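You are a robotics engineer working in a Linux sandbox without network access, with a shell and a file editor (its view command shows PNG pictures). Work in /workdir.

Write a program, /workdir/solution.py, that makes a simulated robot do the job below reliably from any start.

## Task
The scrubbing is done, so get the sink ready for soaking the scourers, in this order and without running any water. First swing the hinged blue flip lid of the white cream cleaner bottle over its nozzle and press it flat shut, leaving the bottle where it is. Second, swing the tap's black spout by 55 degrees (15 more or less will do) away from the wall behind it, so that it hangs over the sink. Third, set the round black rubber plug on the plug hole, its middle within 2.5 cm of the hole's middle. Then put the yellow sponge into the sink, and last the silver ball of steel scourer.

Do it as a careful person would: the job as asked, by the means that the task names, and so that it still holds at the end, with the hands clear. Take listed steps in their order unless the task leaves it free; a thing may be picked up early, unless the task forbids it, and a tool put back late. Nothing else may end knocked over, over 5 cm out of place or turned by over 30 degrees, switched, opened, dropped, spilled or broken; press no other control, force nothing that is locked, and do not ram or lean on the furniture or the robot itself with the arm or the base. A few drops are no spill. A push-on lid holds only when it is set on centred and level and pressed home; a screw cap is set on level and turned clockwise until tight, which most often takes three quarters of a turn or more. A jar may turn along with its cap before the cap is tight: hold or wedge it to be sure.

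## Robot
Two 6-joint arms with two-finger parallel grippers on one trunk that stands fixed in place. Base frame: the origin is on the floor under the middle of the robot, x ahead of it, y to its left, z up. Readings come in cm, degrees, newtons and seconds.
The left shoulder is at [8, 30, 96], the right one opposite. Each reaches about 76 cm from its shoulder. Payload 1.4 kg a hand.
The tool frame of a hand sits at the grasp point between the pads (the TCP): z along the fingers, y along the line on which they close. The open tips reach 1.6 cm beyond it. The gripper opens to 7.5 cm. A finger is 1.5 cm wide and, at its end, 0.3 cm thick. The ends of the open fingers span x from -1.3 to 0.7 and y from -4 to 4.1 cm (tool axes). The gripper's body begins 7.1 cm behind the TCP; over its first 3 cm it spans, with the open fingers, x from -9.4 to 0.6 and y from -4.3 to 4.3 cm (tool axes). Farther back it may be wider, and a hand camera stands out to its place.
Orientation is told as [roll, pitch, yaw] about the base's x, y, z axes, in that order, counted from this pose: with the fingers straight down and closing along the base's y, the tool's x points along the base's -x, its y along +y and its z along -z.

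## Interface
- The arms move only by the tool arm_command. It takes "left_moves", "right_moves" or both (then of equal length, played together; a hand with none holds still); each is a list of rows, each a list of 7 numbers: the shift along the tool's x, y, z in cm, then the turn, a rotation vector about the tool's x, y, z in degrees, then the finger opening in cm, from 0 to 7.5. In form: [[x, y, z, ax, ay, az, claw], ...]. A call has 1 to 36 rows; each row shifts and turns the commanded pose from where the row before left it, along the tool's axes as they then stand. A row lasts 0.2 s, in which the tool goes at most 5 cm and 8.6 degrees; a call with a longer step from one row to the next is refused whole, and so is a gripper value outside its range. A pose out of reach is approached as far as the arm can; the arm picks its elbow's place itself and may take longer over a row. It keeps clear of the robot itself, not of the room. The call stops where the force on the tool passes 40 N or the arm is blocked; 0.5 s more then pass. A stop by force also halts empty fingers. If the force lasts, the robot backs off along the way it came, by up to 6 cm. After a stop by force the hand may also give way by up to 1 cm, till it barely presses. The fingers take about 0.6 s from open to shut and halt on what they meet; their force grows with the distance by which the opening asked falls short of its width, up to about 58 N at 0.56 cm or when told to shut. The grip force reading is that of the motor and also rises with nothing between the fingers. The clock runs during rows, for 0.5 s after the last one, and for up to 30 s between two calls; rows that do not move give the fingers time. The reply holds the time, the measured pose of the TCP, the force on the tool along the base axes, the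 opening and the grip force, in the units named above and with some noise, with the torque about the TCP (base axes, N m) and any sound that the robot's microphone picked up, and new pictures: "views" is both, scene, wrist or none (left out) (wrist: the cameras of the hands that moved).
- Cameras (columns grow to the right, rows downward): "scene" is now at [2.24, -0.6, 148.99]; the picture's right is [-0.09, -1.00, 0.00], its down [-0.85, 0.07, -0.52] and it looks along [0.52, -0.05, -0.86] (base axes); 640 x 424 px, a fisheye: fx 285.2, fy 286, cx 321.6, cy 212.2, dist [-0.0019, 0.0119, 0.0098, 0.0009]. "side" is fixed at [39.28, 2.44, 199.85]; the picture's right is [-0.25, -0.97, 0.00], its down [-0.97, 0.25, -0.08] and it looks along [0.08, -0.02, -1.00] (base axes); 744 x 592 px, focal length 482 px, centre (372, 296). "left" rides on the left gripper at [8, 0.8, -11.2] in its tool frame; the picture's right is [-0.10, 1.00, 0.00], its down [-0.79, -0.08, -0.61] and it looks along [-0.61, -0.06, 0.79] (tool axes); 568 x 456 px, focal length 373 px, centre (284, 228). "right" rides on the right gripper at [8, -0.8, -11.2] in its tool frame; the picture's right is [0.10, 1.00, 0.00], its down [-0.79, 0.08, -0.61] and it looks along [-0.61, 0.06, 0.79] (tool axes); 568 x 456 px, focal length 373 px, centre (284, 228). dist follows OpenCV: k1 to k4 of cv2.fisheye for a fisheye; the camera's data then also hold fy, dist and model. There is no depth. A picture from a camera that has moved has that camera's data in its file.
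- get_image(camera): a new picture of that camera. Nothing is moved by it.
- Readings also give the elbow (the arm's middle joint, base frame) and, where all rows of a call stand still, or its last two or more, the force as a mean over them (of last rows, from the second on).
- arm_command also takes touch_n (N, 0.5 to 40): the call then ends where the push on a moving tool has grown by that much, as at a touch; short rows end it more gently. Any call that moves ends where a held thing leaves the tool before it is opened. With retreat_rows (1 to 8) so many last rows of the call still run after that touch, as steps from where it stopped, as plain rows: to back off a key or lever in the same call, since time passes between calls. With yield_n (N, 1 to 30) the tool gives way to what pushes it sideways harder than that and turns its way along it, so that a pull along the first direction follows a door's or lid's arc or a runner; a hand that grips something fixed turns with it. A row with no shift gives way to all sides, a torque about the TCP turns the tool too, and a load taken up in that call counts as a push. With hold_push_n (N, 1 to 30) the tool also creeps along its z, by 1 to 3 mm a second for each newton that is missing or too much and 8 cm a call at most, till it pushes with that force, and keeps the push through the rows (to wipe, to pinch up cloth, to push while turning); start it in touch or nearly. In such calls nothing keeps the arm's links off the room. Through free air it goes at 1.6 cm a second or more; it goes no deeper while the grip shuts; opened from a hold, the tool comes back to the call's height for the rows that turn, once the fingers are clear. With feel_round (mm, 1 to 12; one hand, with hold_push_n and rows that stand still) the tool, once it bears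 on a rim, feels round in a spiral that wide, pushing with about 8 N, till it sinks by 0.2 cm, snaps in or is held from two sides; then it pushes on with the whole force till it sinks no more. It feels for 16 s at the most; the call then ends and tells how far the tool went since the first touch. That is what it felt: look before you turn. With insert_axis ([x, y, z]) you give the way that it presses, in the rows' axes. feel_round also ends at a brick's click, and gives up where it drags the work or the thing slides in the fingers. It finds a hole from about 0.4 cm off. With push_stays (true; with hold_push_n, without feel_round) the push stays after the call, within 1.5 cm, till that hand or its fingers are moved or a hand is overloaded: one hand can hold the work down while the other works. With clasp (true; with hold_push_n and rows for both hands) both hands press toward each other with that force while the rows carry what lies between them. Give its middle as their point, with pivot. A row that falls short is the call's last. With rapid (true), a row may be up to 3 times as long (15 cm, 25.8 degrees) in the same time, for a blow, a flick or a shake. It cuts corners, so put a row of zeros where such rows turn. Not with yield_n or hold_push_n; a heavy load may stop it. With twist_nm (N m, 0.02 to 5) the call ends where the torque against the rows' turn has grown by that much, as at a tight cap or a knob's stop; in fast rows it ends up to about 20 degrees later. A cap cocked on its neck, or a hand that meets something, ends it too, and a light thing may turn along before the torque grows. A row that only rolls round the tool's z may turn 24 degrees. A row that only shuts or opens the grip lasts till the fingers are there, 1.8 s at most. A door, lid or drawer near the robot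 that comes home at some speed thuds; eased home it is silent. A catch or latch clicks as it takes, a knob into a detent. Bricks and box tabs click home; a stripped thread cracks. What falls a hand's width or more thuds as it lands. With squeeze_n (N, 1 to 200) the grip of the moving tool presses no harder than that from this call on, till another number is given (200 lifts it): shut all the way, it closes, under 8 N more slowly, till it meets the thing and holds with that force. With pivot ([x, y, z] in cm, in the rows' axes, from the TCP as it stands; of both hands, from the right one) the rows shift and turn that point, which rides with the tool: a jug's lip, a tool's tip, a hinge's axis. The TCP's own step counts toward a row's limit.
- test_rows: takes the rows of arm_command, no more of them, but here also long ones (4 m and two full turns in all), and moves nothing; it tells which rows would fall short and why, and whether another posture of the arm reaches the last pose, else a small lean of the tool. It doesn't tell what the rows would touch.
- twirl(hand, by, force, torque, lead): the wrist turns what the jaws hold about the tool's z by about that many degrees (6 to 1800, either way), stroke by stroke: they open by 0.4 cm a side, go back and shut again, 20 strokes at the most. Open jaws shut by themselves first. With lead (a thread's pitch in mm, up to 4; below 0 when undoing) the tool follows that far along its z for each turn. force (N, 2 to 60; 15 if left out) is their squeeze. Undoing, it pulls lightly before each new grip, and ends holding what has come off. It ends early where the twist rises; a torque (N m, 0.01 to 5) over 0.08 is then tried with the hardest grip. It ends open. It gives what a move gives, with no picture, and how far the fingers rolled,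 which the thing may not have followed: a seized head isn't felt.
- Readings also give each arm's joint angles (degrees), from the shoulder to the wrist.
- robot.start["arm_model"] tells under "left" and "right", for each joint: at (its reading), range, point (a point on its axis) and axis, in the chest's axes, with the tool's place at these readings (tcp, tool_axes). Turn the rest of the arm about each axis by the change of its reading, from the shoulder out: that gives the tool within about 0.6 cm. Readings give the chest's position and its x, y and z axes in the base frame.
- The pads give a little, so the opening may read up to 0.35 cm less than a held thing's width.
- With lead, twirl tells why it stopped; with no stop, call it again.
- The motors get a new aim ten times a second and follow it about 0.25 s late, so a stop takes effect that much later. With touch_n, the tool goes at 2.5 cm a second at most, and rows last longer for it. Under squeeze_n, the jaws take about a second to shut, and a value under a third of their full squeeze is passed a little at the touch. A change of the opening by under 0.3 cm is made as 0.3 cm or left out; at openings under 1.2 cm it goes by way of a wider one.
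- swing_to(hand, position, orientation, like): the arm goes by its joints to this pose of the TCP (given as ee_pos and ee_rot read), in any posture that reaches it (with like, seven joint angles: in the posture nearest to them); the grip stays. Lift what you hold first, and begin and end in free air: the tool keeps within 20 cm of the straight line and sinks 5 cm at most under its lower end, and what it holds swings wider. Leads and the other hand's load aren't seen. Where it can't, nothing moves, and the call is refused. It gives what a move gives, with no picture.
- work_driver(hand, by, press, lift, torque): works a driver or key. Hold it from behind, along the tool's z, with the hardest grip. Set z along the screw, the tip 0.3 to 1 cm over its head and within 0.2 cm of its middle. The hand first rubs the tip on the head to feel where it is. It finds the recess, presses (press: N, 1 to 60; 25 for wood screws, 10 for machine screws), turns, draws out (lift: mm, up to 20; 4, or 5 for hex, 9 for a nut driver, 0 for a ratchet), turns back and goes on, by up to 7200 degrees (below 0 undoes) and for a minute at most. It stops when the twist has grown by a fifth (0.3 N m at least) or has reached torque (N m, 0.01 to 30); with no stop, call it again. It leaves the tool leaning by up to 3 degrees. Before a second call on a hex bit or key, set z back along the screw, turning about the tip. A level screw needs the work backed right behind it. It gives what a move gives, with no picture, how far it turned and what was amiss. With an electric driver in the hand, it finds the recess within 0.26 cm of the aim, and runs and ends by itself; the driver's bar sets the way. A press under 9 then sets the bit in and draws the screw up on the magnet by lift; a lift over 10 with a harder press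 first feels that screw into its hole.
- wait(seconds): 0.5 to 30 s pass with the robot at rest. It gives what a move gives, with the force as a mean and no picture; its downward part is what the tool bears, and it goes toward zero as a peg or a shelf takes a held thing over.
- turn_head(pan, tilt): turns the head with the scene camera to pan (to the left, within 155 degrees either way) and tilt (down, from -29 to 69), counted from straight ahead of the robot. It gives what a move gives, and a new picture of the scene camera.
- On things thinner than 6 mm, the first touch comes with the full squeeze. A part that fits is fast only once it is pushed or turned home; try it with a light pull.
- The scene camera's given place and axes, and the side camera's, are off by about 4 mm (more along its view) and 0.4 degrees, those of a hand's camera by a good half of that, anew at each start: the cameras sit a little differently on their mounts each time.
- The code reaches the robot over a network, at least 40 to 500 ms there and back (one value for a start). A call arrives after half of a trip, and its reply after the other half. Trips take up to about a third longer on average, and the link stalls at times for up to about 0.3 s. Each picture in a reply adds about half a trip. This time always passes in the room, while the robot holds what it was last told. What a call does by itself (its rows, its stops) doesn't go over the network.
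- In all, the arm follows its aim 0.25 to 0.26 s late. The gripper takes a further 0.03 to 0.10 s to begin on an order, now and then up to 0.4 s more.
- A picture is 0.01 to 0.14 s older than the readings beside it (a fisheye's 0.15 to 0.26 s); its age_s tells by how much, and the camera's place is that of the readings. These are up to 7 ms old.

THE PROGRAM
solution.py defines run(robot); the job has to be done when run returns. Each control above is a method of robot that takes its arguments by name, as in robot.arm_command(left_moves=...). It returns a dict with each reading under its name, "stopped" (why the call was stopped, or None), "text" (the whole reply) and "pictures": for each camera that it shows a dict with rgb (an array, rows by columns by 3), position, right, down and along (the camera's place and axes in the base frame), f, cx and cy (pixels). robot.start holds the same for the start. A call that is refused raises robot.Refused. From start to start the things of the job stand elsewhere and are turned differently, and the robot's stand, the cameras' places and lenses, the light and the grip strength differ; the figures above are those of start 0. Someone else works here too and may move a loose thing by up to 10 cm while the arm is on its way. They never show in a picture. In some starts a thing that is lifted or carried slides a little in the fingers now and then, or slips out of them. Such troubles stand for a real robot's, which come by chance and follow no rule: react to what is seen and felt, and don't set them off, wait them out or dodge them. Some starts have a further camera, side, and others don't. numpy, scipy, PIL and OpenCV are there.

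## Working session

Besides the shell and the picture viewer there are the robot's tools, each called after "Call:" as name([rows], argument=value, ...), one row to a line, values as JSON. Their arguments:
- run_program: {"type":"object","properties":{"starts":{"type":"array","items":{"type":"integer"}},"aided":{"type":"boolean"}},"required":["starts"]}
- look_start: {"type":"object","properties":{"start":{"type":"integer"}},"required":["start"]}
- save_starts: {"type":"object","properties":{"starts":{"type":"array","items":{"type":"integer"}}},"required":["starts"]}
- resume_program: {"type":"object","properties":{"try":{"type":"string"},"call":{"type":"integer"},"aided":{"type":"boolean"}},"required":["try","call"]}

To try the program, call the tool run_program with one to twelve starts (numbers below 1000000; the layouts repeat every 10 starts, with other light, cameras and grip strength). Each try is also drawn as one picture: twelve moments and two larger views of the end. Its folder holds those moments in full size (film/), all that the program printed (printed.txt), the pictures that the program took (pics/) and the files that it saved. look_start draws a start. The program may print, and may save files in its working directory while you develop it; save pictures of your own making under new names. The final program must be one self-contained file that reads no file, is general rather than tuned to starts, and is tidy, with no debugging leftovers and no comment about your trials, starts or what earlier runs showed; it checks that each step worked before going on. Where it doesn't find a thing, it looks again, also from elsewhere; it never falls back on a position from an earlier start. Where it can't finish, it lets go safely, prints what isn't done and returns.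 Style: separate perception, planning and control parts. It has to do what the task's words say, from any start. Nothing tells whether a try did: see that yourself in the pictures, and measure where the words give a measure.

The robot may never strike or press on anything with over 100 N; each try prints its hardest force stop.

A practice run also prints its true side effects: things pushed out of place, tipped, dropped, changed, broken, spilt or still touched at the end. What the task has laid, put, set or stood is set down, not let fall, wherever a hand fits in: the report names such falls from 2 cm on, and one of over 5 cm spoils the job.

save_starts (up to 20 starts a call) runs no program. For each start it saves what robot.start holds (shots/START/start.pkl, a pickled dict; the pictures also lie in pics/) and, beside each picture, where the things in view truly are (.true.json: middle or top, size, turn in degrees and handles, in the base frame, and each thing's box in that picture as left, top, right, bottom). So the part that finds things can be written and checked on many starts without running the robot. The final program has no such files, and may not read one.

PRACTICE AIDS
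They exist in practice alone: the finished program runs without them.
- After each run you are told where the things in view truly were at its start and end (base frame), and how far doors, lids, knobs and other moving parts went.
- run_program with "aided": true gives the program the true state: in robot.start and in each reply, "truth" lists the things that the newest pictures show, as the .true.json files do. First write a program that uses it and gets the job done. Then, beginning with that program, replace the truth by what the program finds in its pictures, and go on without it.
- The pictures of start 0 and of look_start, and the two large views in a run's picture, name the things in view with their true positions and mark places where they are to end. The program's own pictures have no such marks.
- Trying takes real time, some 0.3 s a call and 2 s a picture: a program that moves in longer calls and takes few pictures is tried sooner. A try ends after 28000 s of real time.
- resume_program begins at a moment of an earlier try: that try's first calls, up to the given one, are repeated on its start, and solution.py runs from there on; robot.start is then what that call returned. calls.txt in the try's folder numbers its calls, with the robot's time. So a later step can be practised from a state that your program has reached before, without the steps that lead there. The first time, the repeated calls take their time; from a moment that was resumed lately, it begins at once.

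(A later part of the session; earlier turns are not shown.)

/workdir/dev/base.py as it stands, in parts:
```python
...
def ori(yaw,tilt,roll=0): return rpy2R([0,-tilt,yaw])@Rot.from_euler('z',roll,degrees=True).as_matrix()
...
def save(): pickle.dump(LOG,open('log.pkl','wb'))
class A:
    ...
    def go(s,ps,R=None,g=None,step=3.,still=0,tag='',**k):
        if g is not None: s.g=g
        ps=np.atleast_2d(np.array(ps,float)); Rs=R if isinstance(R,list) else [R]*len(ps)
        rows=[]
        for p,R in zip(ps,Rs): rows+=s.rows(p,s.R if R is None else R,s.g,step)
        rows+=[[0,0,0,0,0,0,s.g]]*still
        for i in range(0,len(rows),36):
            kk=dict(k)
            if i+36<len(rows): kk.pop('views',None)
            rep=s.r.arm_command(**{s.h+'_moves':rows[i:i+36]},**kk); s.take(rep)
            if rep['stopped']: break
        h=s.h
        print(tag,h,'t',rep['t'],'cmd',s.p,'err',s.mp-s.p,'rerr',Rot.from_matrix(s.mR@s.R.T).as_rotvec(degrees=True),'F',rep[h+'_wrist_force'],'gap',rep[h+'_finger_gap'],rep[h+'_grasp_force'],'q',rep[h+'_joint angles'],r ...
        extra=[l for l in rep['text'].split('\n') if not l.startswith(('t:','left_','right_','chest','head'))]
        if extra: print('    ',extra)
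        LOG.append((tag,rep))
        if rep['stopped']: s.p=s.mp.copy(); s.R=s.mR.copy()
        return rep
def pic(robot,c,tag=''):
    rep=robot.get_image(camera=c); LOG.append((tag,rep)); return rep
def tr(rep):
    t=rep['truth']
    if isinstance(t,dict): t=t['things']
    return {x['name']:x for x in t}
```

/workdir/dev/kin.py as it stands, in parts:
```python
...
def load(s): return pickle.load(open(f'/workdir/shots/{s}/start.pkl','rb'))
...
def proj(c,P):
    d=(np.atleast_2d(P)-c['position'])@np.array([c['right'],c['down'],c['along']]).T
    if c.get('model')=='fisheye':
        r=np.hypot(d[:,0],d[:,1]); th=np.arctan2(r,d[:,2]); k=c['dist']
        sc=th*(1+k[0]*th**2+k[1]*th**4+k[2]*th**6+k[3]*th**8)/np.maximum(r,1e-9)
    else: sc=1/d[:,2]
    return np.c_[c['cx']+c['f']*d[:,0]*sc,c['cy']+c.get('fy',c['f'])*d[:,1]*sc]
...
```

```bash
cd /workdir; ls runs/002_start0 runs/002_start0/pics | head -80; head -c 6000 runs/002_start0/printed.txt; cat runs/002_start0/calls.txt | head -20
```

```text
runs/002_start0:
calls.txt
film
film.png
log.pkl
pics
printed.txt
solution.py

runs/002_start0/pics:
000_left.json
000_left.png
000_right.json
000_right.png
000_scene.json
000_scene.png
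000_side.json
000_side.png
001_scene.json
001_scene.png
020_left.json
020_left.png
021_left.json
021_left.png
021_scene.json
021_scene.png
022_left.json
022_left.png
024_right.json
024_right.png
026_right.json
026_right.png
026_scene.json
026_scene.png
027_side.json
027_side.png
028_right.json
028_right.png
029_right.json
029_right.png
029_scene.json
029_scene.png
030_right.json
030_right.png
030_scene.json
030_scene.png
031_right.json
031_right.png
031_scene.json
031_scene.png
032_side.json
032_side.png
<class 'list'> ['Refused', '__class__', '__delattr__', '__dict__', '__dir__', '__doc__', '__eq__', '__firstlineno__', '__format__', '__ge__', '__getattr__', '__getattribute__', '__getstate__', '__gt__', '__hash__', '__init__', '__init_subclass__', '__le__', '__lt__', '__module__', '__ne__', '__new__', '__reduce__', '__reduce_ex__', '__repr__', '__setattr__', '__sizeof__', '__static_attributes__', '__str__', '__subclasshook__', '__weakref__', '_answer', '_n', 'start']
t: 1.6
left_ee_pos: [49.66, 29.9, 88.35]
left_ee_rot: [0.5, 0.1, -0.6]
left_wrist_force: [0.0, -0.8, -0.1]
left_ft_torque: [0.0, -0.02, 0.01]
left_finger_gap: 7.5
left_grasp_force: 0.0
left_joint angles: [0.3, 52.2, 0.0, 51.1, 76.8, 90.5, -0.3]
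left_elbow: [28.9, 29.92, 112.18]
right_ee_pos: [39.66, -29.95, 88.5]
right_ee_rot: [0.3, 0.0, 0.2]
right_wrist_force: [0.0, -0.1, -0.1]
right_ft_torque: [-0.01, 0.02, 0.02]
right_finger_gap: 7.5
right_grasp_force: 0.1
right_joint angles: [-0.1, 26.7, 0.0, 93.3, 60.0, 89.7, -0.3]
right_elbow: [19.9, -30.01, 119.6]
chest position: [-0.01, -0.0, 96.0]
chest axes: [[1.0, 0.0, 0.0], [0.0, 1.0, 0.0], [0.0, 0.0, 1.0]]
head pan, tilt: [-3.0, 50.0]
zero right t 3.0 cmd [ 39.66 -29.95  88.5 ] err [0. 0. 0.] rerr [0. 0. 0.] F [-0.4, -0.2, 0.0] gap 7.5 0.1 q [-0.1, 26.7, 0.0, 93.3, 60.0, 89.7, -0.3] None
     ["right joints allow a turn about the tool's z of: [120.0, -120.0]"]
zero right t 4.1 cmd [ 39.66 -29.95  88.5 ] err [-0.01  0.    0.  ] rerr [0. 0. 0.] F [-0.7, 0.5, 0.1] gap 7.5 0.1 q [-0.1, 26.7, 0.0, 93.3, 60.0, 89.7, -0.3] None
     ["right joints allow a turn about the tool's z of: [120.0, -120.0]"]
up right t 6.1 cmd [ 39.66 -29.95 103.5 ] err [-0.09  0.08 -2.74] rerr [-0.   0.2  0.1] F [3.8, 0.1, 0.1] gap 7.5 0.1 q [0.1, 25.3, 0.0, 67.3, 87.6, 89.7, -0.3] None
     ['right hand out of reach, approached as far as the arm can: row 5 (row 5: joint 4 at its end (1 is at the shoulder); short by 2.6 cm and 0.0 degrees)', "right joints allow a turn about the tool's z of: [120.0, -120.0]"]
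zero right t 7.2 cmd [ 39.66 -29.95 103.5 ] err [-0.09  0.06 -2.75] rerr [-0.   0.2  0.1] F [1.3, -0.4, -0.5] gap 7.5 0.1 q [0.0, 25.3, 0.0, 67.3, 87.6, 89.7, -0.3] None
     ["right joints allow a turn about the tool's z of: [120.0, -120.0]"]
zero right t 8.3 cmd [ 39.66 -29.95 103.5 ] err [-0.09  0.06 -2.75] rerr [-0.   0.2  0.1] F [-0.7, -0.5, -0.8] gap 7.5 0.1 q [0.0, 25.3, 0.0, 67.3, 87.6, 89.7, -0.3] None
     ["right joints allow a turn about the tool's z of: [120.0, -120.0]"]
+.3z right t 9.4 cmd [ 39.66 -29.95 103.8 ] err [-0.12  0.01 -2.99] rerr [-0.   0.2  0.1] F [-1.6, -0.9, -2.1] gap 7.5 0.0 q [0.0, 25.4, 0.0, 67.1, 87.8, 89.7, -0.3] None
     ["right joints allow a turn about the tool's z of: [120.0, -120.0]"]
+.3z right t 10.6 cmd [ 39.66 -29.95 104.1 ] err [-0.12  0.01 -3.28] rerr [-0.   0.2  0.1] F [-0.9, 0.9, -1.0] gap 7.5 0.0 q [0.0, 25.4, 0.0, 67.1, 87.8, 89.7, -0.3] None
     ['right hand out of reach, approached as far as the arm can: row 1 (row 1: joint 4 at its end (1 is at the shoulder); short by 0.4 cm and 0.0 degrees)', "right joints allow a turn about the tool's z of: [120.0, -120.0]"]
+.3z right t 11.7 cmd [ 39.66 -29.95 104.4 ] err [-0.06  0.02 -3.5 ] rerr [ 0.  -0.2  0.1] F [2.9, 0.1, 0.6] gap 7.5 0.0 q [0.0, 25.1, 0.0, 67.2, 87.6, 89.7, -0.3] None
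     ["right joints allow a turn about the tool's z of: [120.0, -120.0]"]
+.3y right t 12.8 cmd [ 39.66 -29.65 104.4 ] err [-0.06 -0.16 -3.51] rerr [ 0.  -0.2  0.1] F [2.3, -2.2, 0.0] gap 7.5 0.0 q [0.2, 25.1, 0.0, 67.1, 87.6, 89.7, -0.1] None
     ["right joints allow a turn about the tool's z of: [120.0, -120.0]"]
+.3y right t 14.1 cmd [ 39.66 -29.35 104.4 ] err [-0.09 -0.12 -3.51] rerr [ 0.  -0.2  0.2] F [2.4, -0.8, 0.6] gap 7.5 0.1 q [0.7, 25.1, 0.0, 67.1, 87.6, 89.7, 0.3] None
     ["right joints allow a turn about the tool's z of: [120.0, 0.0]"]
+.3y right t 15.3 cmd [ 39.66 -29.05 104.4 ] err [-0.09 -0.17 -3.49] rerr [ 0.1 -0.2  0.2] F [-0.4, -0.5, -2.5] gap 7.5 0.0 q [1.1, 25.1, 0.0, 67.1, 87.6, 89.7, 0.6] None
     ["right joints allow a turn about the tool's z of: [120.0, 0.0]"]
+.3x right t 16.4 cmd [ 39.96 -29.05 104.4 ] err [-0.22 -0.15 -3.31] rerr [ 0.1 -0.6  0.2] F [-6.9, 1.0, -5.5] gap 7.5 0.1 q [1.1, 25.2, 0.0, 66.5, 87.7, 89.7, 0.7] None
     ["right joints allow a turn about the tool's z of: [0.0, 0.0]"]
+.3x right t 17.6 cmd [ 40.26 -29.05 104.4 ] err [-0.49 -0.11 -3.28] rerr [ 0.1 -0.7  0.2] F [-3.4, -1.4, -2.6] gap 7.5 0.1 q [1.2, 25.2, 0.0, 66.4, 87.7, 89.6, 0.8] None
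     ['right hand out of reach, approached as far as the arm can: row 1 (row 1: joint 4 at its end (1 is at the shoulder); short by 0.5 cm and 0.0 degrees)', "right joints allow a turn about the tool's z of: [120.0, -120.0]"]
+.3x right t 18.8 cmd [ 40.56 -29.05 104.4 ] err [-0.52 -0.06 -3.16] rerr [ 0.11 -1.1   0.2 ] F [-9.4, -0.3, -4.8] gap 7.5 0.1 q [1.2, 25.5, 0.0, 65.6, 87.8, 89.6, 0.8] None
     ["right joints allow a turn about the tool's z of: [120.0, -120.0]"]
up left t 21.0 cmd [ 49.65  32.93 104.35] err [ 0.08 -0.04 -0.53] rerr [0.19 0.7  0.37] F [-4.7, -1.2, -4.9] gap 7.5 0.0 q [-3.8, 34.5, 0.0, 45.4, 80.8, 89.0, -3.3] None
     ["left joints allow a turn about the tool's z of: [110.0, -120.0]"]
up left t 23.4 cmd [ 38.  30. 116.] err [ 0.15  0.03 -0.02] rerr [-0.14  0.45  0.37] F [1.2, -1.0, 4.0] gap 7.5 0.1 q [-8.7, -22.1, 0.0, 98.2, 46.4, 69.9, -12.1] None
     ["left joints allow a turn about the tool's z of: [110.0, -130.0]"]
lidview left t 25.4 cmd [ 42.   21.5 114. ] err [-0.31  0.14 -0.15] rerr [-0.03  0.52 -0.36] F [-0.8, 1.3, -0.4] gap 7.5 0.1 q [13.0, -16.6, 0.0, 100.5, 36.6, 89.6, 0.0] None
     ["left joints allow a turn about the tool's z of: [120.0, -120.0]"]
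lidview left t 27.8 cmd [ 38.  22. 110.] err [0.02 0.17 0.07] rerr [0.03 0.5  0.1 ] F [2.4, -1.6, 4.7] gap 7.5 0.1 q [14.5, -43.8, 0.0, 148.4, -14.2, 91.6, 0.1] None
     ["left joints allow a turn about the tool's z of: [110.0, -110.0]"]
away left t 30.4 cmd [ 31 1.6 s turn_head
2 3.0 s arm_command
3 4.1 s arm_command
4 6.1 s arm_command
5 7.2 s arm_command
6 8.3 s arm_command
7 9.4 s arm_command
8 10.6 s arm_command
9 11.7 s arm_command
10 12.8 s arm_command
11 14.1 s arm_command
12 15.3 s arm_command
13 16.4 s arm_command
14 17.6 s arm_command
15 18.8 s arm_command
16 21.0 s arm_command
17 23.4 s arm_command
18 25.4 s arm_command
19 27.8 s arm_command
20 30.4 s arm_command
```

View /workdir/runs/002_start0/film.png

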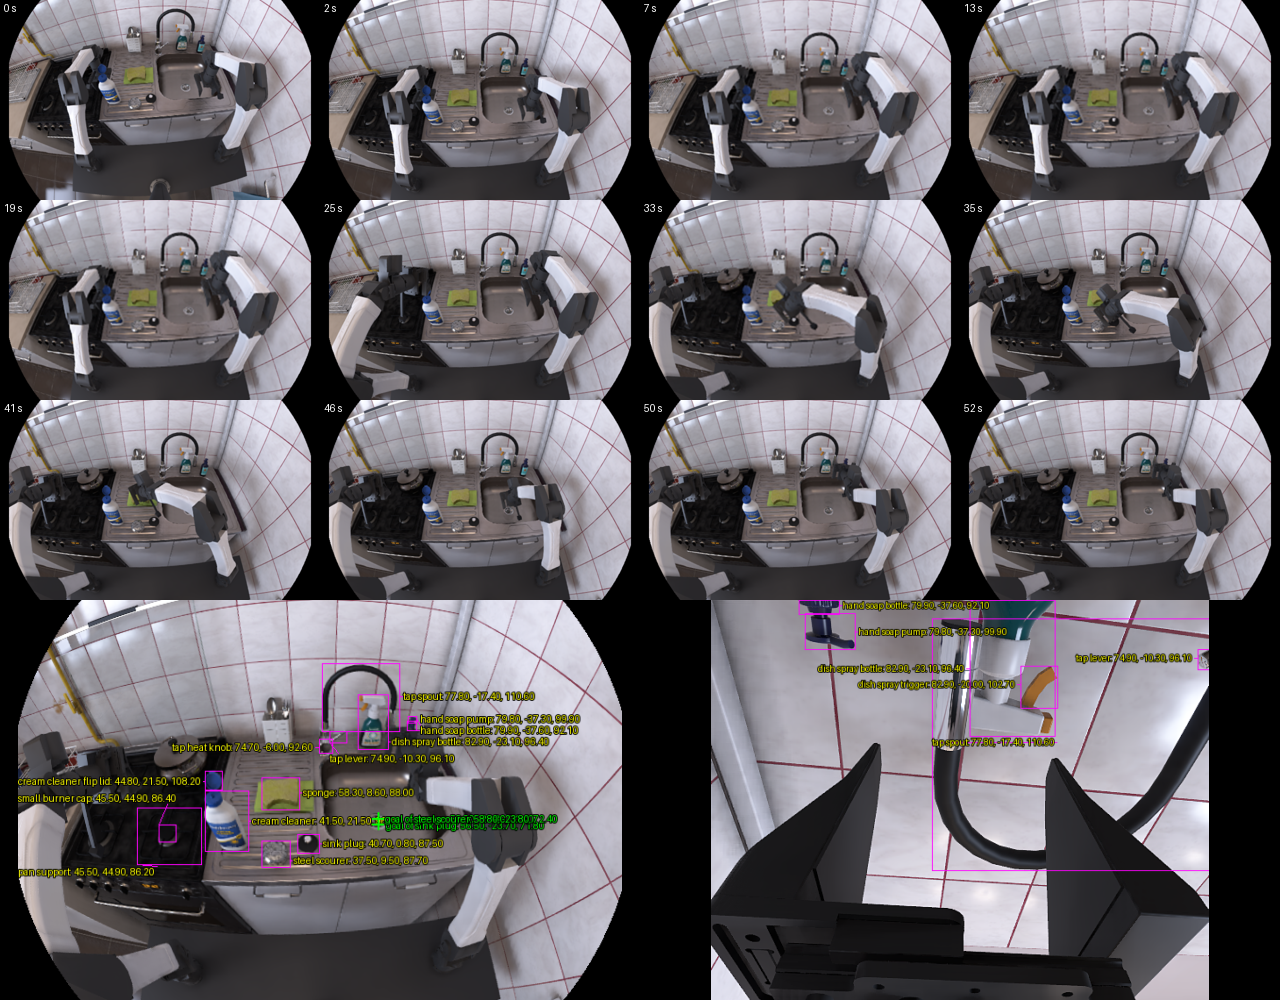

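```bash
cd /workdir; cat > dev/mont.py <<'E'
import sys,cv2,numpy as np,os
out=sys.argv[1]; n=int(sys.argv[2]); sc=float(sys.argv[3]); fs=sys.argv[4:]
ims=[]
for f in fs:
    im=cv2.imread(f); h,w=im.shape[:2]
    W,H=int(568*sc),int(456*sc); k=min(W/w,H/h); im=cv2.resize(im,None,fx=k,fy=k,interpolation=cv2.INTER_AREA)
    c=np.zeros((H,W,3),np.uint8); c[:im.shape[0],:im.shape[1]]=im[:H,:W]
    cv2.putText(c,os.path.basename(f)[:-4],(3,14),0,0.45,(0,255,255),1); ims.append(c)
while len(ims)%n: ims.append(np.zeros_like(ims[0]))
cv2.imwrite(out,np.vstack([np.hstack(ims[i:i+n]) for i in range(0,len(ims),n)]))
E
P=runs/002_start0/pics; python dev/mont.py tmp/m.png 3 1 $P/020_left.png $P/021_left.png $P/022_left.png $P/024_right.png $P/026_right.png $P/028_right.png $P/029_right.png $P/030_right.png $P/027_side.png
```

```text
(no output)
```

View /workdir/tmp/m.png

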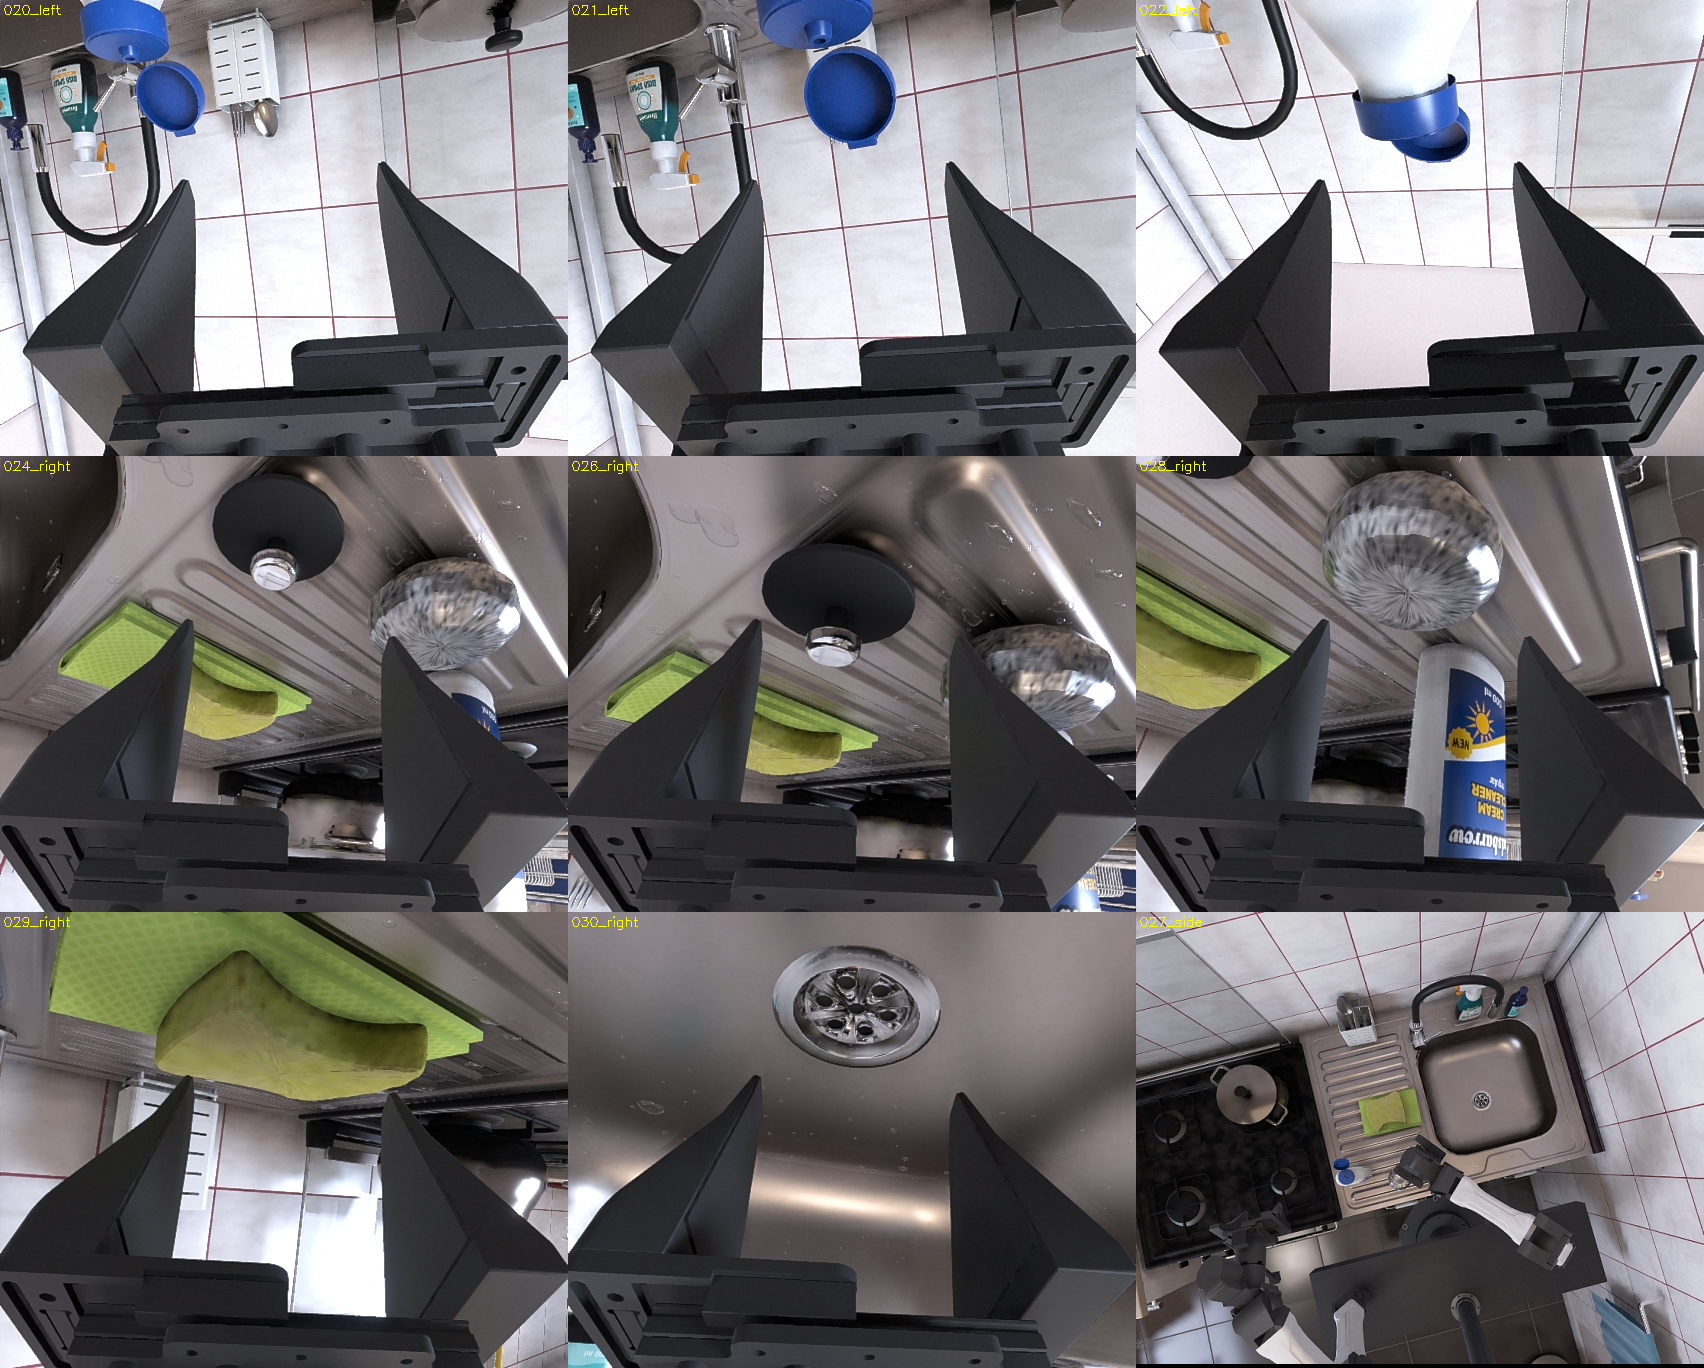

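```bash
cd /workdir; cat > tmp/t2.py <<'E'
import sys; sys.path.insert(0,'dev')
from kin import *
import cv2
np.set_printoptions(precision=2,suppress=True,linewidth=150)
L=pickle.load(open('runs/002_start0/log.pkl','rb'))
a=np.linspace(0,2*np.pi,60)
def circ(c,r,u=(1,0,0),v=(0,1,0)): return np.array(c)+r*(np.outer(np.cos(a),u)+np.outer(np.sin(a),v))
th=np.radians(120); u=np.array([-np.cos(th),0,np.sin(th)])
d=np.array([-3,-21.5,0])/21.7; pv=np.array([79.3,-6.2,0]); b=np.linspace(0,np.pi,30)
sp=np.vstack([pv+[0,0,97],pv+np.outer(10.85-10.85*np.cos(b),d)+np.outer(109+10.85*np.sin(b),[0,0,1]),pv+21.7*d+[0,0,97]])
C=[circ((41.5,21.5,106.5),2),circ(np.array([43.5,21.5,106.6])+2*u,2,u,(0,1,0)),circ((40.7,.8,86.2),2.9),circ((40.7,.8,89.1),.9),circ((37.5,9.5,87.7),3.55),circ((56.5,-23.7,71.8),3.5),sp,np.array([[62.9, 3.6, 87.7], [62.6, 13.6, 87.7], [52.9, 12.9, 88.1], [53.3, 3.8, 87.4],[62.9, 3.6, 87.7]]),np.array([[63.9, 16.3, 86.5], [52.5, 16.7, 86.2], [51.9, -1.2, 86.2], [63.3, -1.6, 86.6],[63.9, 16.3, 86.5]])]
ims=[]
for tag,r in L:
    for k,c in r.get('pictures',{}).items():
        if k in('left','right'):
            im=c['rgb'][:,:,::-1].copy()
            for P in C:
                if ((P-c['position'])@c['along']).min()>1: cv2.polylines(im,[(proj(c,P)*16).astype(np.int32)],False,(0,0,255),1,cv2.LINE_AA,4)
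            ims.append(im[:300])
cv2.imwrite('tmp/m.png',np.vstack([np.hstack(ims[i:i+3]) for i in range(0,9,3)]))
E
python tmp/t2.py
```

```text
(no output)
```

View /workdir/tmp/m.png

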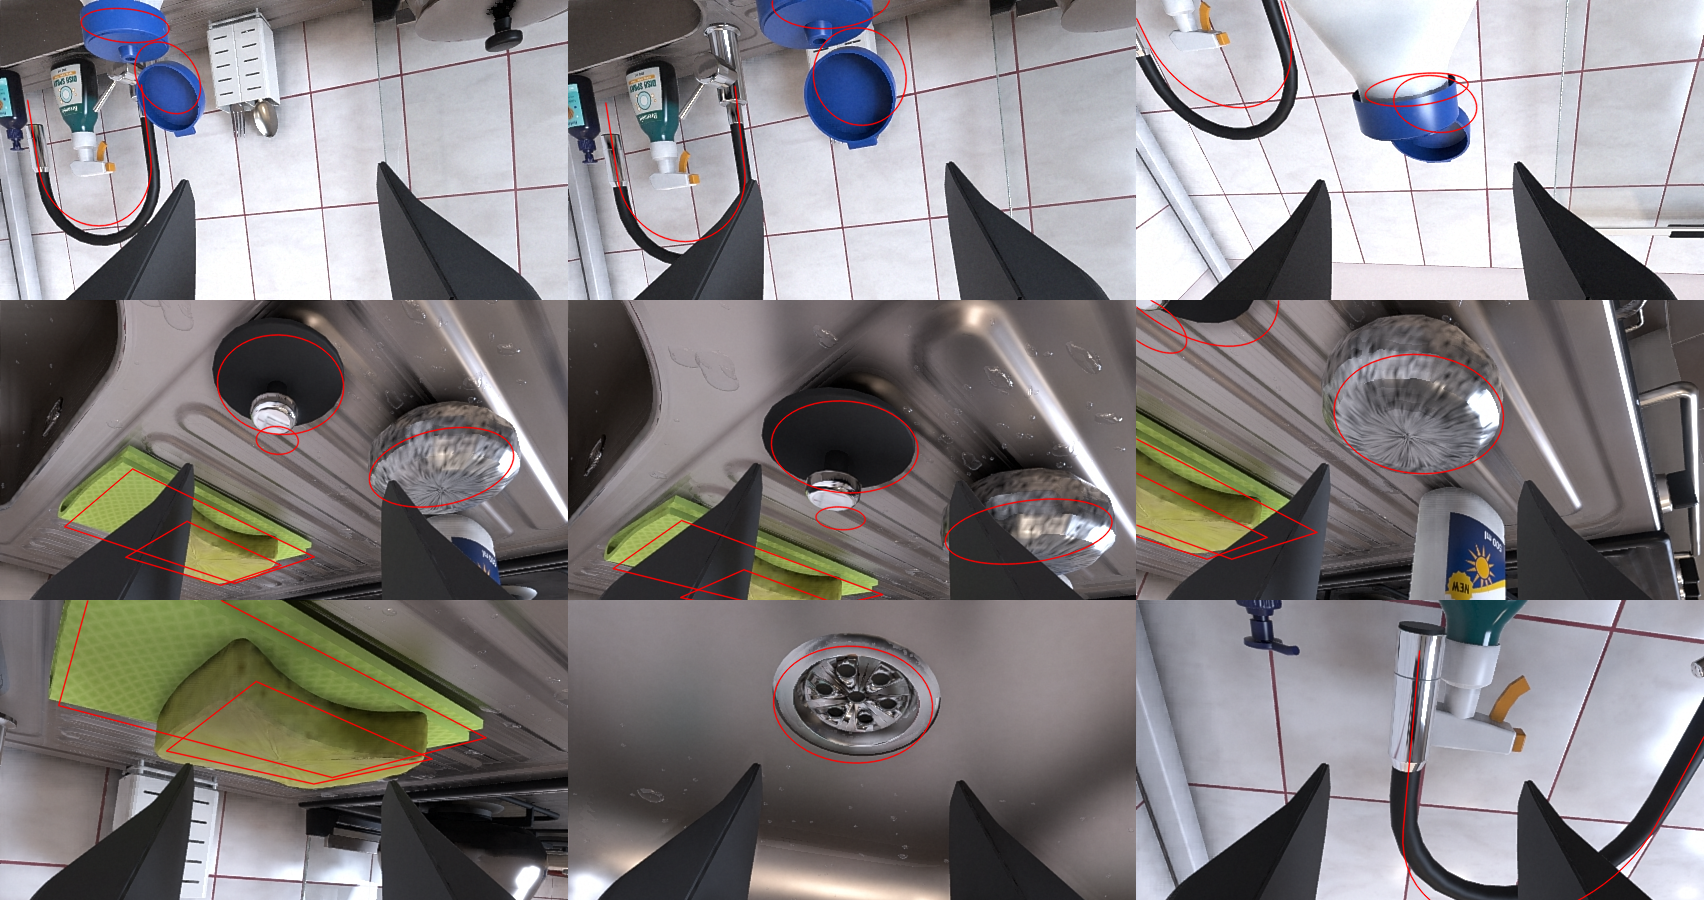

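```bash
cd /workdir; sed -i "s/not l.startswith(('t:','left_','right_','chest','head'))/not l.startswith(('t:','left_','right_','chest','head')) and 'joints allow' not in l/" dev/base.py
cat > dev/e2.py <<'E'
def st(rep):
    T=tr(rep)
    if 'cream cleaner flip lid' in T: print('      lid',T['cream cleaner flip lid']['now'],T['cream cleaner flip lid']['pivot'],[T['cream cleaner'][k] for k in('centre','tilt','yaw')] if 'cream cleaner' in T else None)
def run(robot):
    L=A(robot,'left'); R=A(robot,'right')
    robot.turn_head(pan=15,tilt=48)
    L.go([[49,34,100],[36,42,110]],[ori(0,15),ori(0,60)],tag='away')
    R.go([[40,-25,100],[40,-5,112],[41,10,111]],[ori(0,20),ori(40,75),ori(80,80)],g=7.5,tag='view',views='both')
    R.go([42,16,111],tag='view',views='wrist')
    R.go([49,14,110],g=0,still=3,tag='behind')
    c=np.array([43.5,21.0,106.2])
    def arc(a,r=3.4): a=np.radians(a); return c+r*np.array([-np.cos(a),0,np.sin(a)])
    st(R.go([[49,21,109],arc(155,4.2)],step=1.5,tag='behind',views='both'))
    for a in (130,110,90,70,50):
        st(R.go([arc(a+10),arc(a)],step=.4,tag='a%d'%a,views='both' if a in(90,50) else 'scene'))
    R.go([41.2,20.5,109.2],ori(80,70),step=.5,tag='over')
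    for z in (108.2,107.5,106.8,106,105,104,103):
        rep=R.go([41.2,20.5,z],step=.4,still=2,tag='z%.1f'%z,views='scene'); st(rep)
        if tr(rep)['cream cleaner flip lid']['now']<1: break
    st(R.go([41.2,20.5,112],step=1,tag='up',views='scene'))
    st(R.go([41,12,111],ori(80,80),g=7.5,tag='check',views='both'))
    R.go([[38,-5,115],[45,-5,120]],[ori(40,80),ori(0,90)],tag='show')
    L.go([[32,36,124],[38,22,126]],[ori(-30,70),ori(-65,60)],tag='look',views='both')
    pic(robot,'side')
    R.go([45,-5,120],ori(0,90,90),tag='show')
    pic(robot,'left');pic(robot,'side')
    save()
E
cat dev/base.py dev/e2.py > solution.py
```

```text
(no output)
```

Call:
run_program(starts=[0], aided=true)

```text
start 0: the program ran to its end; ended at 48 s after 21 calls; force stops 0; side effects: none; picture: runs/003_start0/film.png
truly, at the start (base frame, cm): cream cleaner flip lid middle [44.8, 21.5, 108.2], turned to 120.0 degrees (shut 0.0, open 150.0); tap spout middle [77.8, -17.4, 110.6], turned to 55.0 degrees (shut -100.0, open 60.0); sink plug middle [40.7, 0.8, 87.5], turned -100.0 degrees; plug hole top [56.5, -23.7, 71.8], turned -90.0 degrees; sponge middle [58.3, 8.6, 88.0]; sink top [58.8, -23.8, 72.4], turned -90.0 degrees; steel scourer middle [37.5, 9.5, 87.7]; cream cleaner middle [41.5, 21.5, 96.3], turned -90.0 degrees; small burner cap middle [45.5, 44.9, 86.4], turned -90.0 degrees; pan support middle [45.5, 44.9, 86.2], turned -90.0 degrees; sponge cloth middle [58.1, 7.6, 86.5], its own corners [[52.5, 16.7, 86.2], [51.9, -1.2, 86.2], [52.7, -1.0, 86.6], [53.3, 16.8, 86.6]], 53% lying open; oven knob middle [28.7, 37.5, 79.0], turned to 0.0 degrees (shut 0.0, open 240.0); pan support middle [71.0, 44.9, 86.2], turned -90.0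 degrees; belly pot middle [71.0, 44.9, 92.7], turned -138.0 degrees; pot lid middle [71.0, 44.9, 99.5], turned -90.0 degrees; back right ring knob middle [28.7, 61.5, 79.0], turned to 0.0 degrees (shut 0.0, open 160.0)
truly, at the end (base frame, cm): cream cleaner flip lid middle [41.5, 21.5, 107.0], turned to -0.0 degrees (shut 0.0, open 150.0); tap spout middle [77.8, -17.4, 110.6], turned to 55.0 degrees (shut -100.0, open 60.0); sink plug middle [40.7, 0.8, 87.5], turned -100.0 degrees; plug hole top [56.5, -23.7, 71.8], turned -90.0 degrees; sponge middle [58.3, 8.6, 88.0]; sink top [58.8, -23.8, 72.4], turned -90.0 degrees; steel scourer middle [37.5, 9.5, 87.7]; cream cleaner middle [41.5, 21.5, 96.3], turned -90.0 degrees; sponge cloth middle [58.1, 7.6, 86.5], its own corners [[52.5, 16.7, 86.2], [51.9, -1.2, 86.2], [52.7, -1.0, 86.6], [53.3, 16.8, 86.6]], 53% lying open; tap lever middle [74.9, -10.3, 96.1], turned to 0.0 degrees (shut 0.0, open 30.0); tap heat knob middle [74.7, -6.0, 92.6], turned to -0.0 degrees (shut 0.0, open 95.0); small burner cap middle [45.5, 44.9, 86.4], turned -90.0 degrees; pan support middle [45.5, 44.9, 86.2], turned -90.0 degrees
truly, parts that move: cream cleaner flip lid turns from 0 (shut) to 150 (open) degrees: 120 at the start, -0 to 120 on the way, -0 at the end; tap spout turns from -100 (shut) to 60 (open) degrees: 55 at the start, 55 to 55 on the way, 55 at the end; oven knob turns from 0 (shut) to 240 (open) degrees: 0 at the start, 0 to 0 on the way, 0 at the end; back right ring knob turns from 0 (shut) to 160 (open) degrees: 0 at the start, 0 to 0 on the way, 0 at the end; tap lever turns from 0 (shut) to 30 (open) degrees: 0 at the start, 0 to 0 on the way, 0 at the end; front right ring knob turns from 0 (shut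) to 160 (open) degrees: 0 at the start, 0 to 0 on the way, 0 at the end; tap heat knob turns from 0 (shut) to 95 (open) degrees: -0 at the start, -0 to -0 on the way, -0 at the end
6  21.   109.39] err [ 0.39 -0.01 -0.88] rerr [-0.79  0.12  0.  ] F [4.1, 2.7, 1.5] gap 0.0 43.7 q [44.5, 38.8, 0.0, 62.6, 1.8, 55.3, -7.6] None
      lid 46.2 [43.5, 21.5, 106.7] [[41.5, 21.5, 96.3], 0, -90.0]
a90 right t 23.5 cmd [ 43.5  21.  109.6] err [ 0.37  0.04 -0.83] rerr [-0.86  0.29  0.09] F [5.0, 4.4, 2.1] gap 0.0 43.9 q [45.4, 36.7, 0.0, 65.4, 1.1, 56.0, -7.3] None
      lid 32.5 [43.5, 21.5, 106.7] [[41.5, 21.5, 96.3], 0, -90.0]
a70 right t 25.6 cmd [ 42.34  21.   109.39] err [ 0.32 -0.02 -0.7 ] rerr [-0.78  0.19  0.1 ] F [5.8, 5.8, 0.7] gap 0.0 44.4 q [46.4, 34.3, 0.0, 69.5, -0.9, 57.0, -7.1] None
      lid 21.0 [43.5, 21.5, 106.7] [[41.5, 21.5, 96.3], 0, -90.0]
a50 right t 27.5 cmd [ 41.31  21.   108.8 ] err [ 0.32  0.05 -0.73] rerr [-0.78  0.19  0.2 ] F [3.4, 3.6, 0.4] gap 0.0 43.9 q [47.3, 32.7, 0.0, 73.4, -3.3, 57.8, -6.9] None
     ['heard: click']
      lid -0.0 [43.5, 21.5, 106.7] [[41.5, 21.5, 96.3], 0, -90.0]
over right t 29.2 cmd [ 41.2  20.5 109.2] err [ 0.09 -0.23  0.98] rerr [ 1.4  -0.73  0.18] F [1.4, 1.5, 1.0] gap 0.0 43.8 q [47.8, 34.9, 0.0, 58.2, 18.5, 59.5, -11.8] None
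z108.2 right t 31.1 cmd [ 41.2  20.5 108.2] err [ 0.05 -0.25  0.88] rerr [ 0.48 -0.18  0.22] F [-0.1, -0.9, 1.2] gap 0.0 43.8 q [47.8, 35.1, 0.0, 59.6, 18.1, 59.7, -12.0] None
      lid -0.0 [43.5, 21.5, 106.7] [[41.5, 21.5, 96.3], 0, -90.0]
up right t 33.1 cmd [ 41.2  20.5 112. ] err [ 0.   -0.25  0.38] rerr [ 0.48 -0.18  0.32] F [-8.0, -9.2, -5.9] gap 0.0 43.9 q [47.9, 37.8, 0.0, 47.3, 27.6, 59.7, -12.0] None
      lid -0.0 [43.5, 21.5, 106.7] [[41.5, 21.5, 96.3], 0, -90.0]
check right t 34.9 cmd [ 41.  12. 111.] err [ 0.15  0.03 -0.4 ] rerr [-0.48  0.16 -0.11] F [6.6, 6.4, 2.6] gap 7.48 0.1 q [39.5, 16.9, 0.0, 90.4, -3.6, 50.5, -8.8] None
      lid -0.0 [43.5, 21.5, 106.7] [[41.5, 21.5, 96.3], 0, -90.0]
show right t 38.7 cmd [ 45.  -5. 120.] err [-0.03 -0.21 -0.19] rerr [-0.18  0.47  0.1 ] F [-4.2, -5.0, -3.9] gap 7.48 0.2 q [47.9, -2.4, 0.0, 101.5, -8.3, 137.9, 0.3] None
look left t 41.5 cmd [ 38.  22. 126.] err [-3.24  7.48 -1.18] rerr [-4.46 -4.36 19.81] F [-0.7, 1.3, 0.0] gap 7.5 0.0 q [-24.9, -4.4, 0.0, 59.1, 86.9, 31.0, -48.4] None
     ['left hand out of reach, approached as far as the arm can: row 9 (row 9: joint 4 at its end (1 is at the shoulder); short by 0.7 cm and 2.0 degrees)']
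show right t 46.2 cmd [ 45.  -5. 120.] err [ 0.07  0.2  -0.16] rerr [-0.7  0.4 -0.2] F [2.1, 2.5, 2.4] gap 7.48 0.1 q [42.9, -8.5, 0.0, 116.9, -17.9, 133.2, 89.6] None
```

```bash
cd /workdir; head -14 runs/003_start0/printed.txt | cut -c1-220; P=runs/003_start0/pics; ls $P/*.png | xargs -n1 basename | tr '\n' ' '; python dev/mont.py tmp/m.png 3 1 $(ls $P/*_right.png | tail -n +2) $(ls $P/*_left.png | tail -n +2) $(ls $P/*_side.png | tail -n 1)
```

```text
away left t 5.2 cmd [ 36.  42. 110.] err [ 0.01 -0.12 -0.14] rerr [-0.   0.7  0.4] F [2.9, 2.3, 4.2] gap 7.5 0.0 q [-33.4, -24.5, 0.0, 113.6, 36.2, 62.1, -18.3] None
view right t 10.4 cmd [ 41.  10. 111.] err [-0.22 -0.36  0.02] rerr [-0.32  0.43 -0.73] F [-5.4, -3.1, -2.7] gap 7.5 0.1 q [37.3, 12.7, 0.0, 94.8, -3.5, 48.8, -8.9] None
view right t 12.4 cmd [ 42.  16. 111.] err [-0.05 -0.21  0.47] rerr [ 0.21 -0.62  0.15] F [-7.1, -6.5, -3.6] gap 7.5 0.0 q [42.5, 23.6, 0.0, 80.2, -1.6, 53.0, -8.0] None
behind right t 14.8 cmd [ 49.  14. 110.] err [-0.03 -0.03  0.45] rerr [ 0.25 -0.34 -0.27] F [-5.0, -2.7, -2.1] gap 0.0 43.3 q [35.4, 34.4, 0.0, 65.9, 3.1, 46.5, -9.6] None
behind right t 17.2 cmd [ 47.31  21.   107.97] err [ 0.54 -0.11 -1.13] rerr [-0.94  0.4  -0.32] F [8.3, 7.0, 2.6] gap 0.0 44.1 q [42.4, 44.6, 0.0, 56.3, 2.9, 53.4, -8.1] None
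      lid 113.5 [43.5, 21.5, 106.7] [[41.5, 21.5, 96.3], 0, -90.0]
a130 right t 19.7 cmd [ 45.69  21.   108.8 ] err [ 0.42 -0.07 -0.91] rerr [-0.79  0.12  0.  ] F [4.4, 4.2, 0.3] gap 0.0 43.9 q [43.6, 40.8, 0.0, 60.5, 1.9, 54.5, -7.8] None
      lid 72.5 [43.5, 21.5, 106.7] [[41.5, 21.5, 96.3], 0, -90.0]
a110 right t 21.6 cmd [ 44.66  21.   109.39] err [ 0.39 -0.01 -0.88] rerr [-0.79  0.12  0.  ] F [4.1, 2.7, 1.5] gap 0.0 43.7 q [44.5, 38.8, 0.0, 62.6, 1.8, 55.3, -7.6] None
      lid 46.2 [43.5, 21.5, 106.7] [[41.5, 21.5, 96.3], 0, -90.0]
a90 right t 23.5 cmd [ 43.5  21.  109.6] err [ 0.37  0.04 -0.83] rerr [-0.86  0.29  0.09] F [5.0, 4.4, 2.1] gap 0.0 43.9 q [45.4, 36.7, 0.0, 65.4, 1.1, 56.0, -7.3] None
      lid 32.5 [43.5, 21.5, 106.7] [[41.5, 21.5, 96.3], 0, -90.0]
a70 right t 25.6 cmd [ 42.34  21.   109.39] err [ 0.32 -0.02 -0.7 ] rerr [-0.78  0.19  0.1 ] F [5.8, 5.8, 0.7] gap 0.0 44.4 q [46.4, 34.3, 0.0, 69.5, -0.9, 57.0, -7.1] None
      lid 21.0 [43.5, 21.5, 106.7] [[41.5, 21.5, 96.3], 0, -90.0]
000_left.png 000_right.png 000_scene.png 000_side.png 001_scene.png 003_right.png 003_scene.png 004_right.png 006_right.png 006_scene.png 007_scene.png 008_scene.png 009_right.png 009_scene.png 010_scene.png 011_right.png 011_scene.png 013_scene.png 014_scene.png 015_right.png 015_scene.png 017_left.png 017_scene.png 018_side.png 020_left.png 022_side.png 
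```

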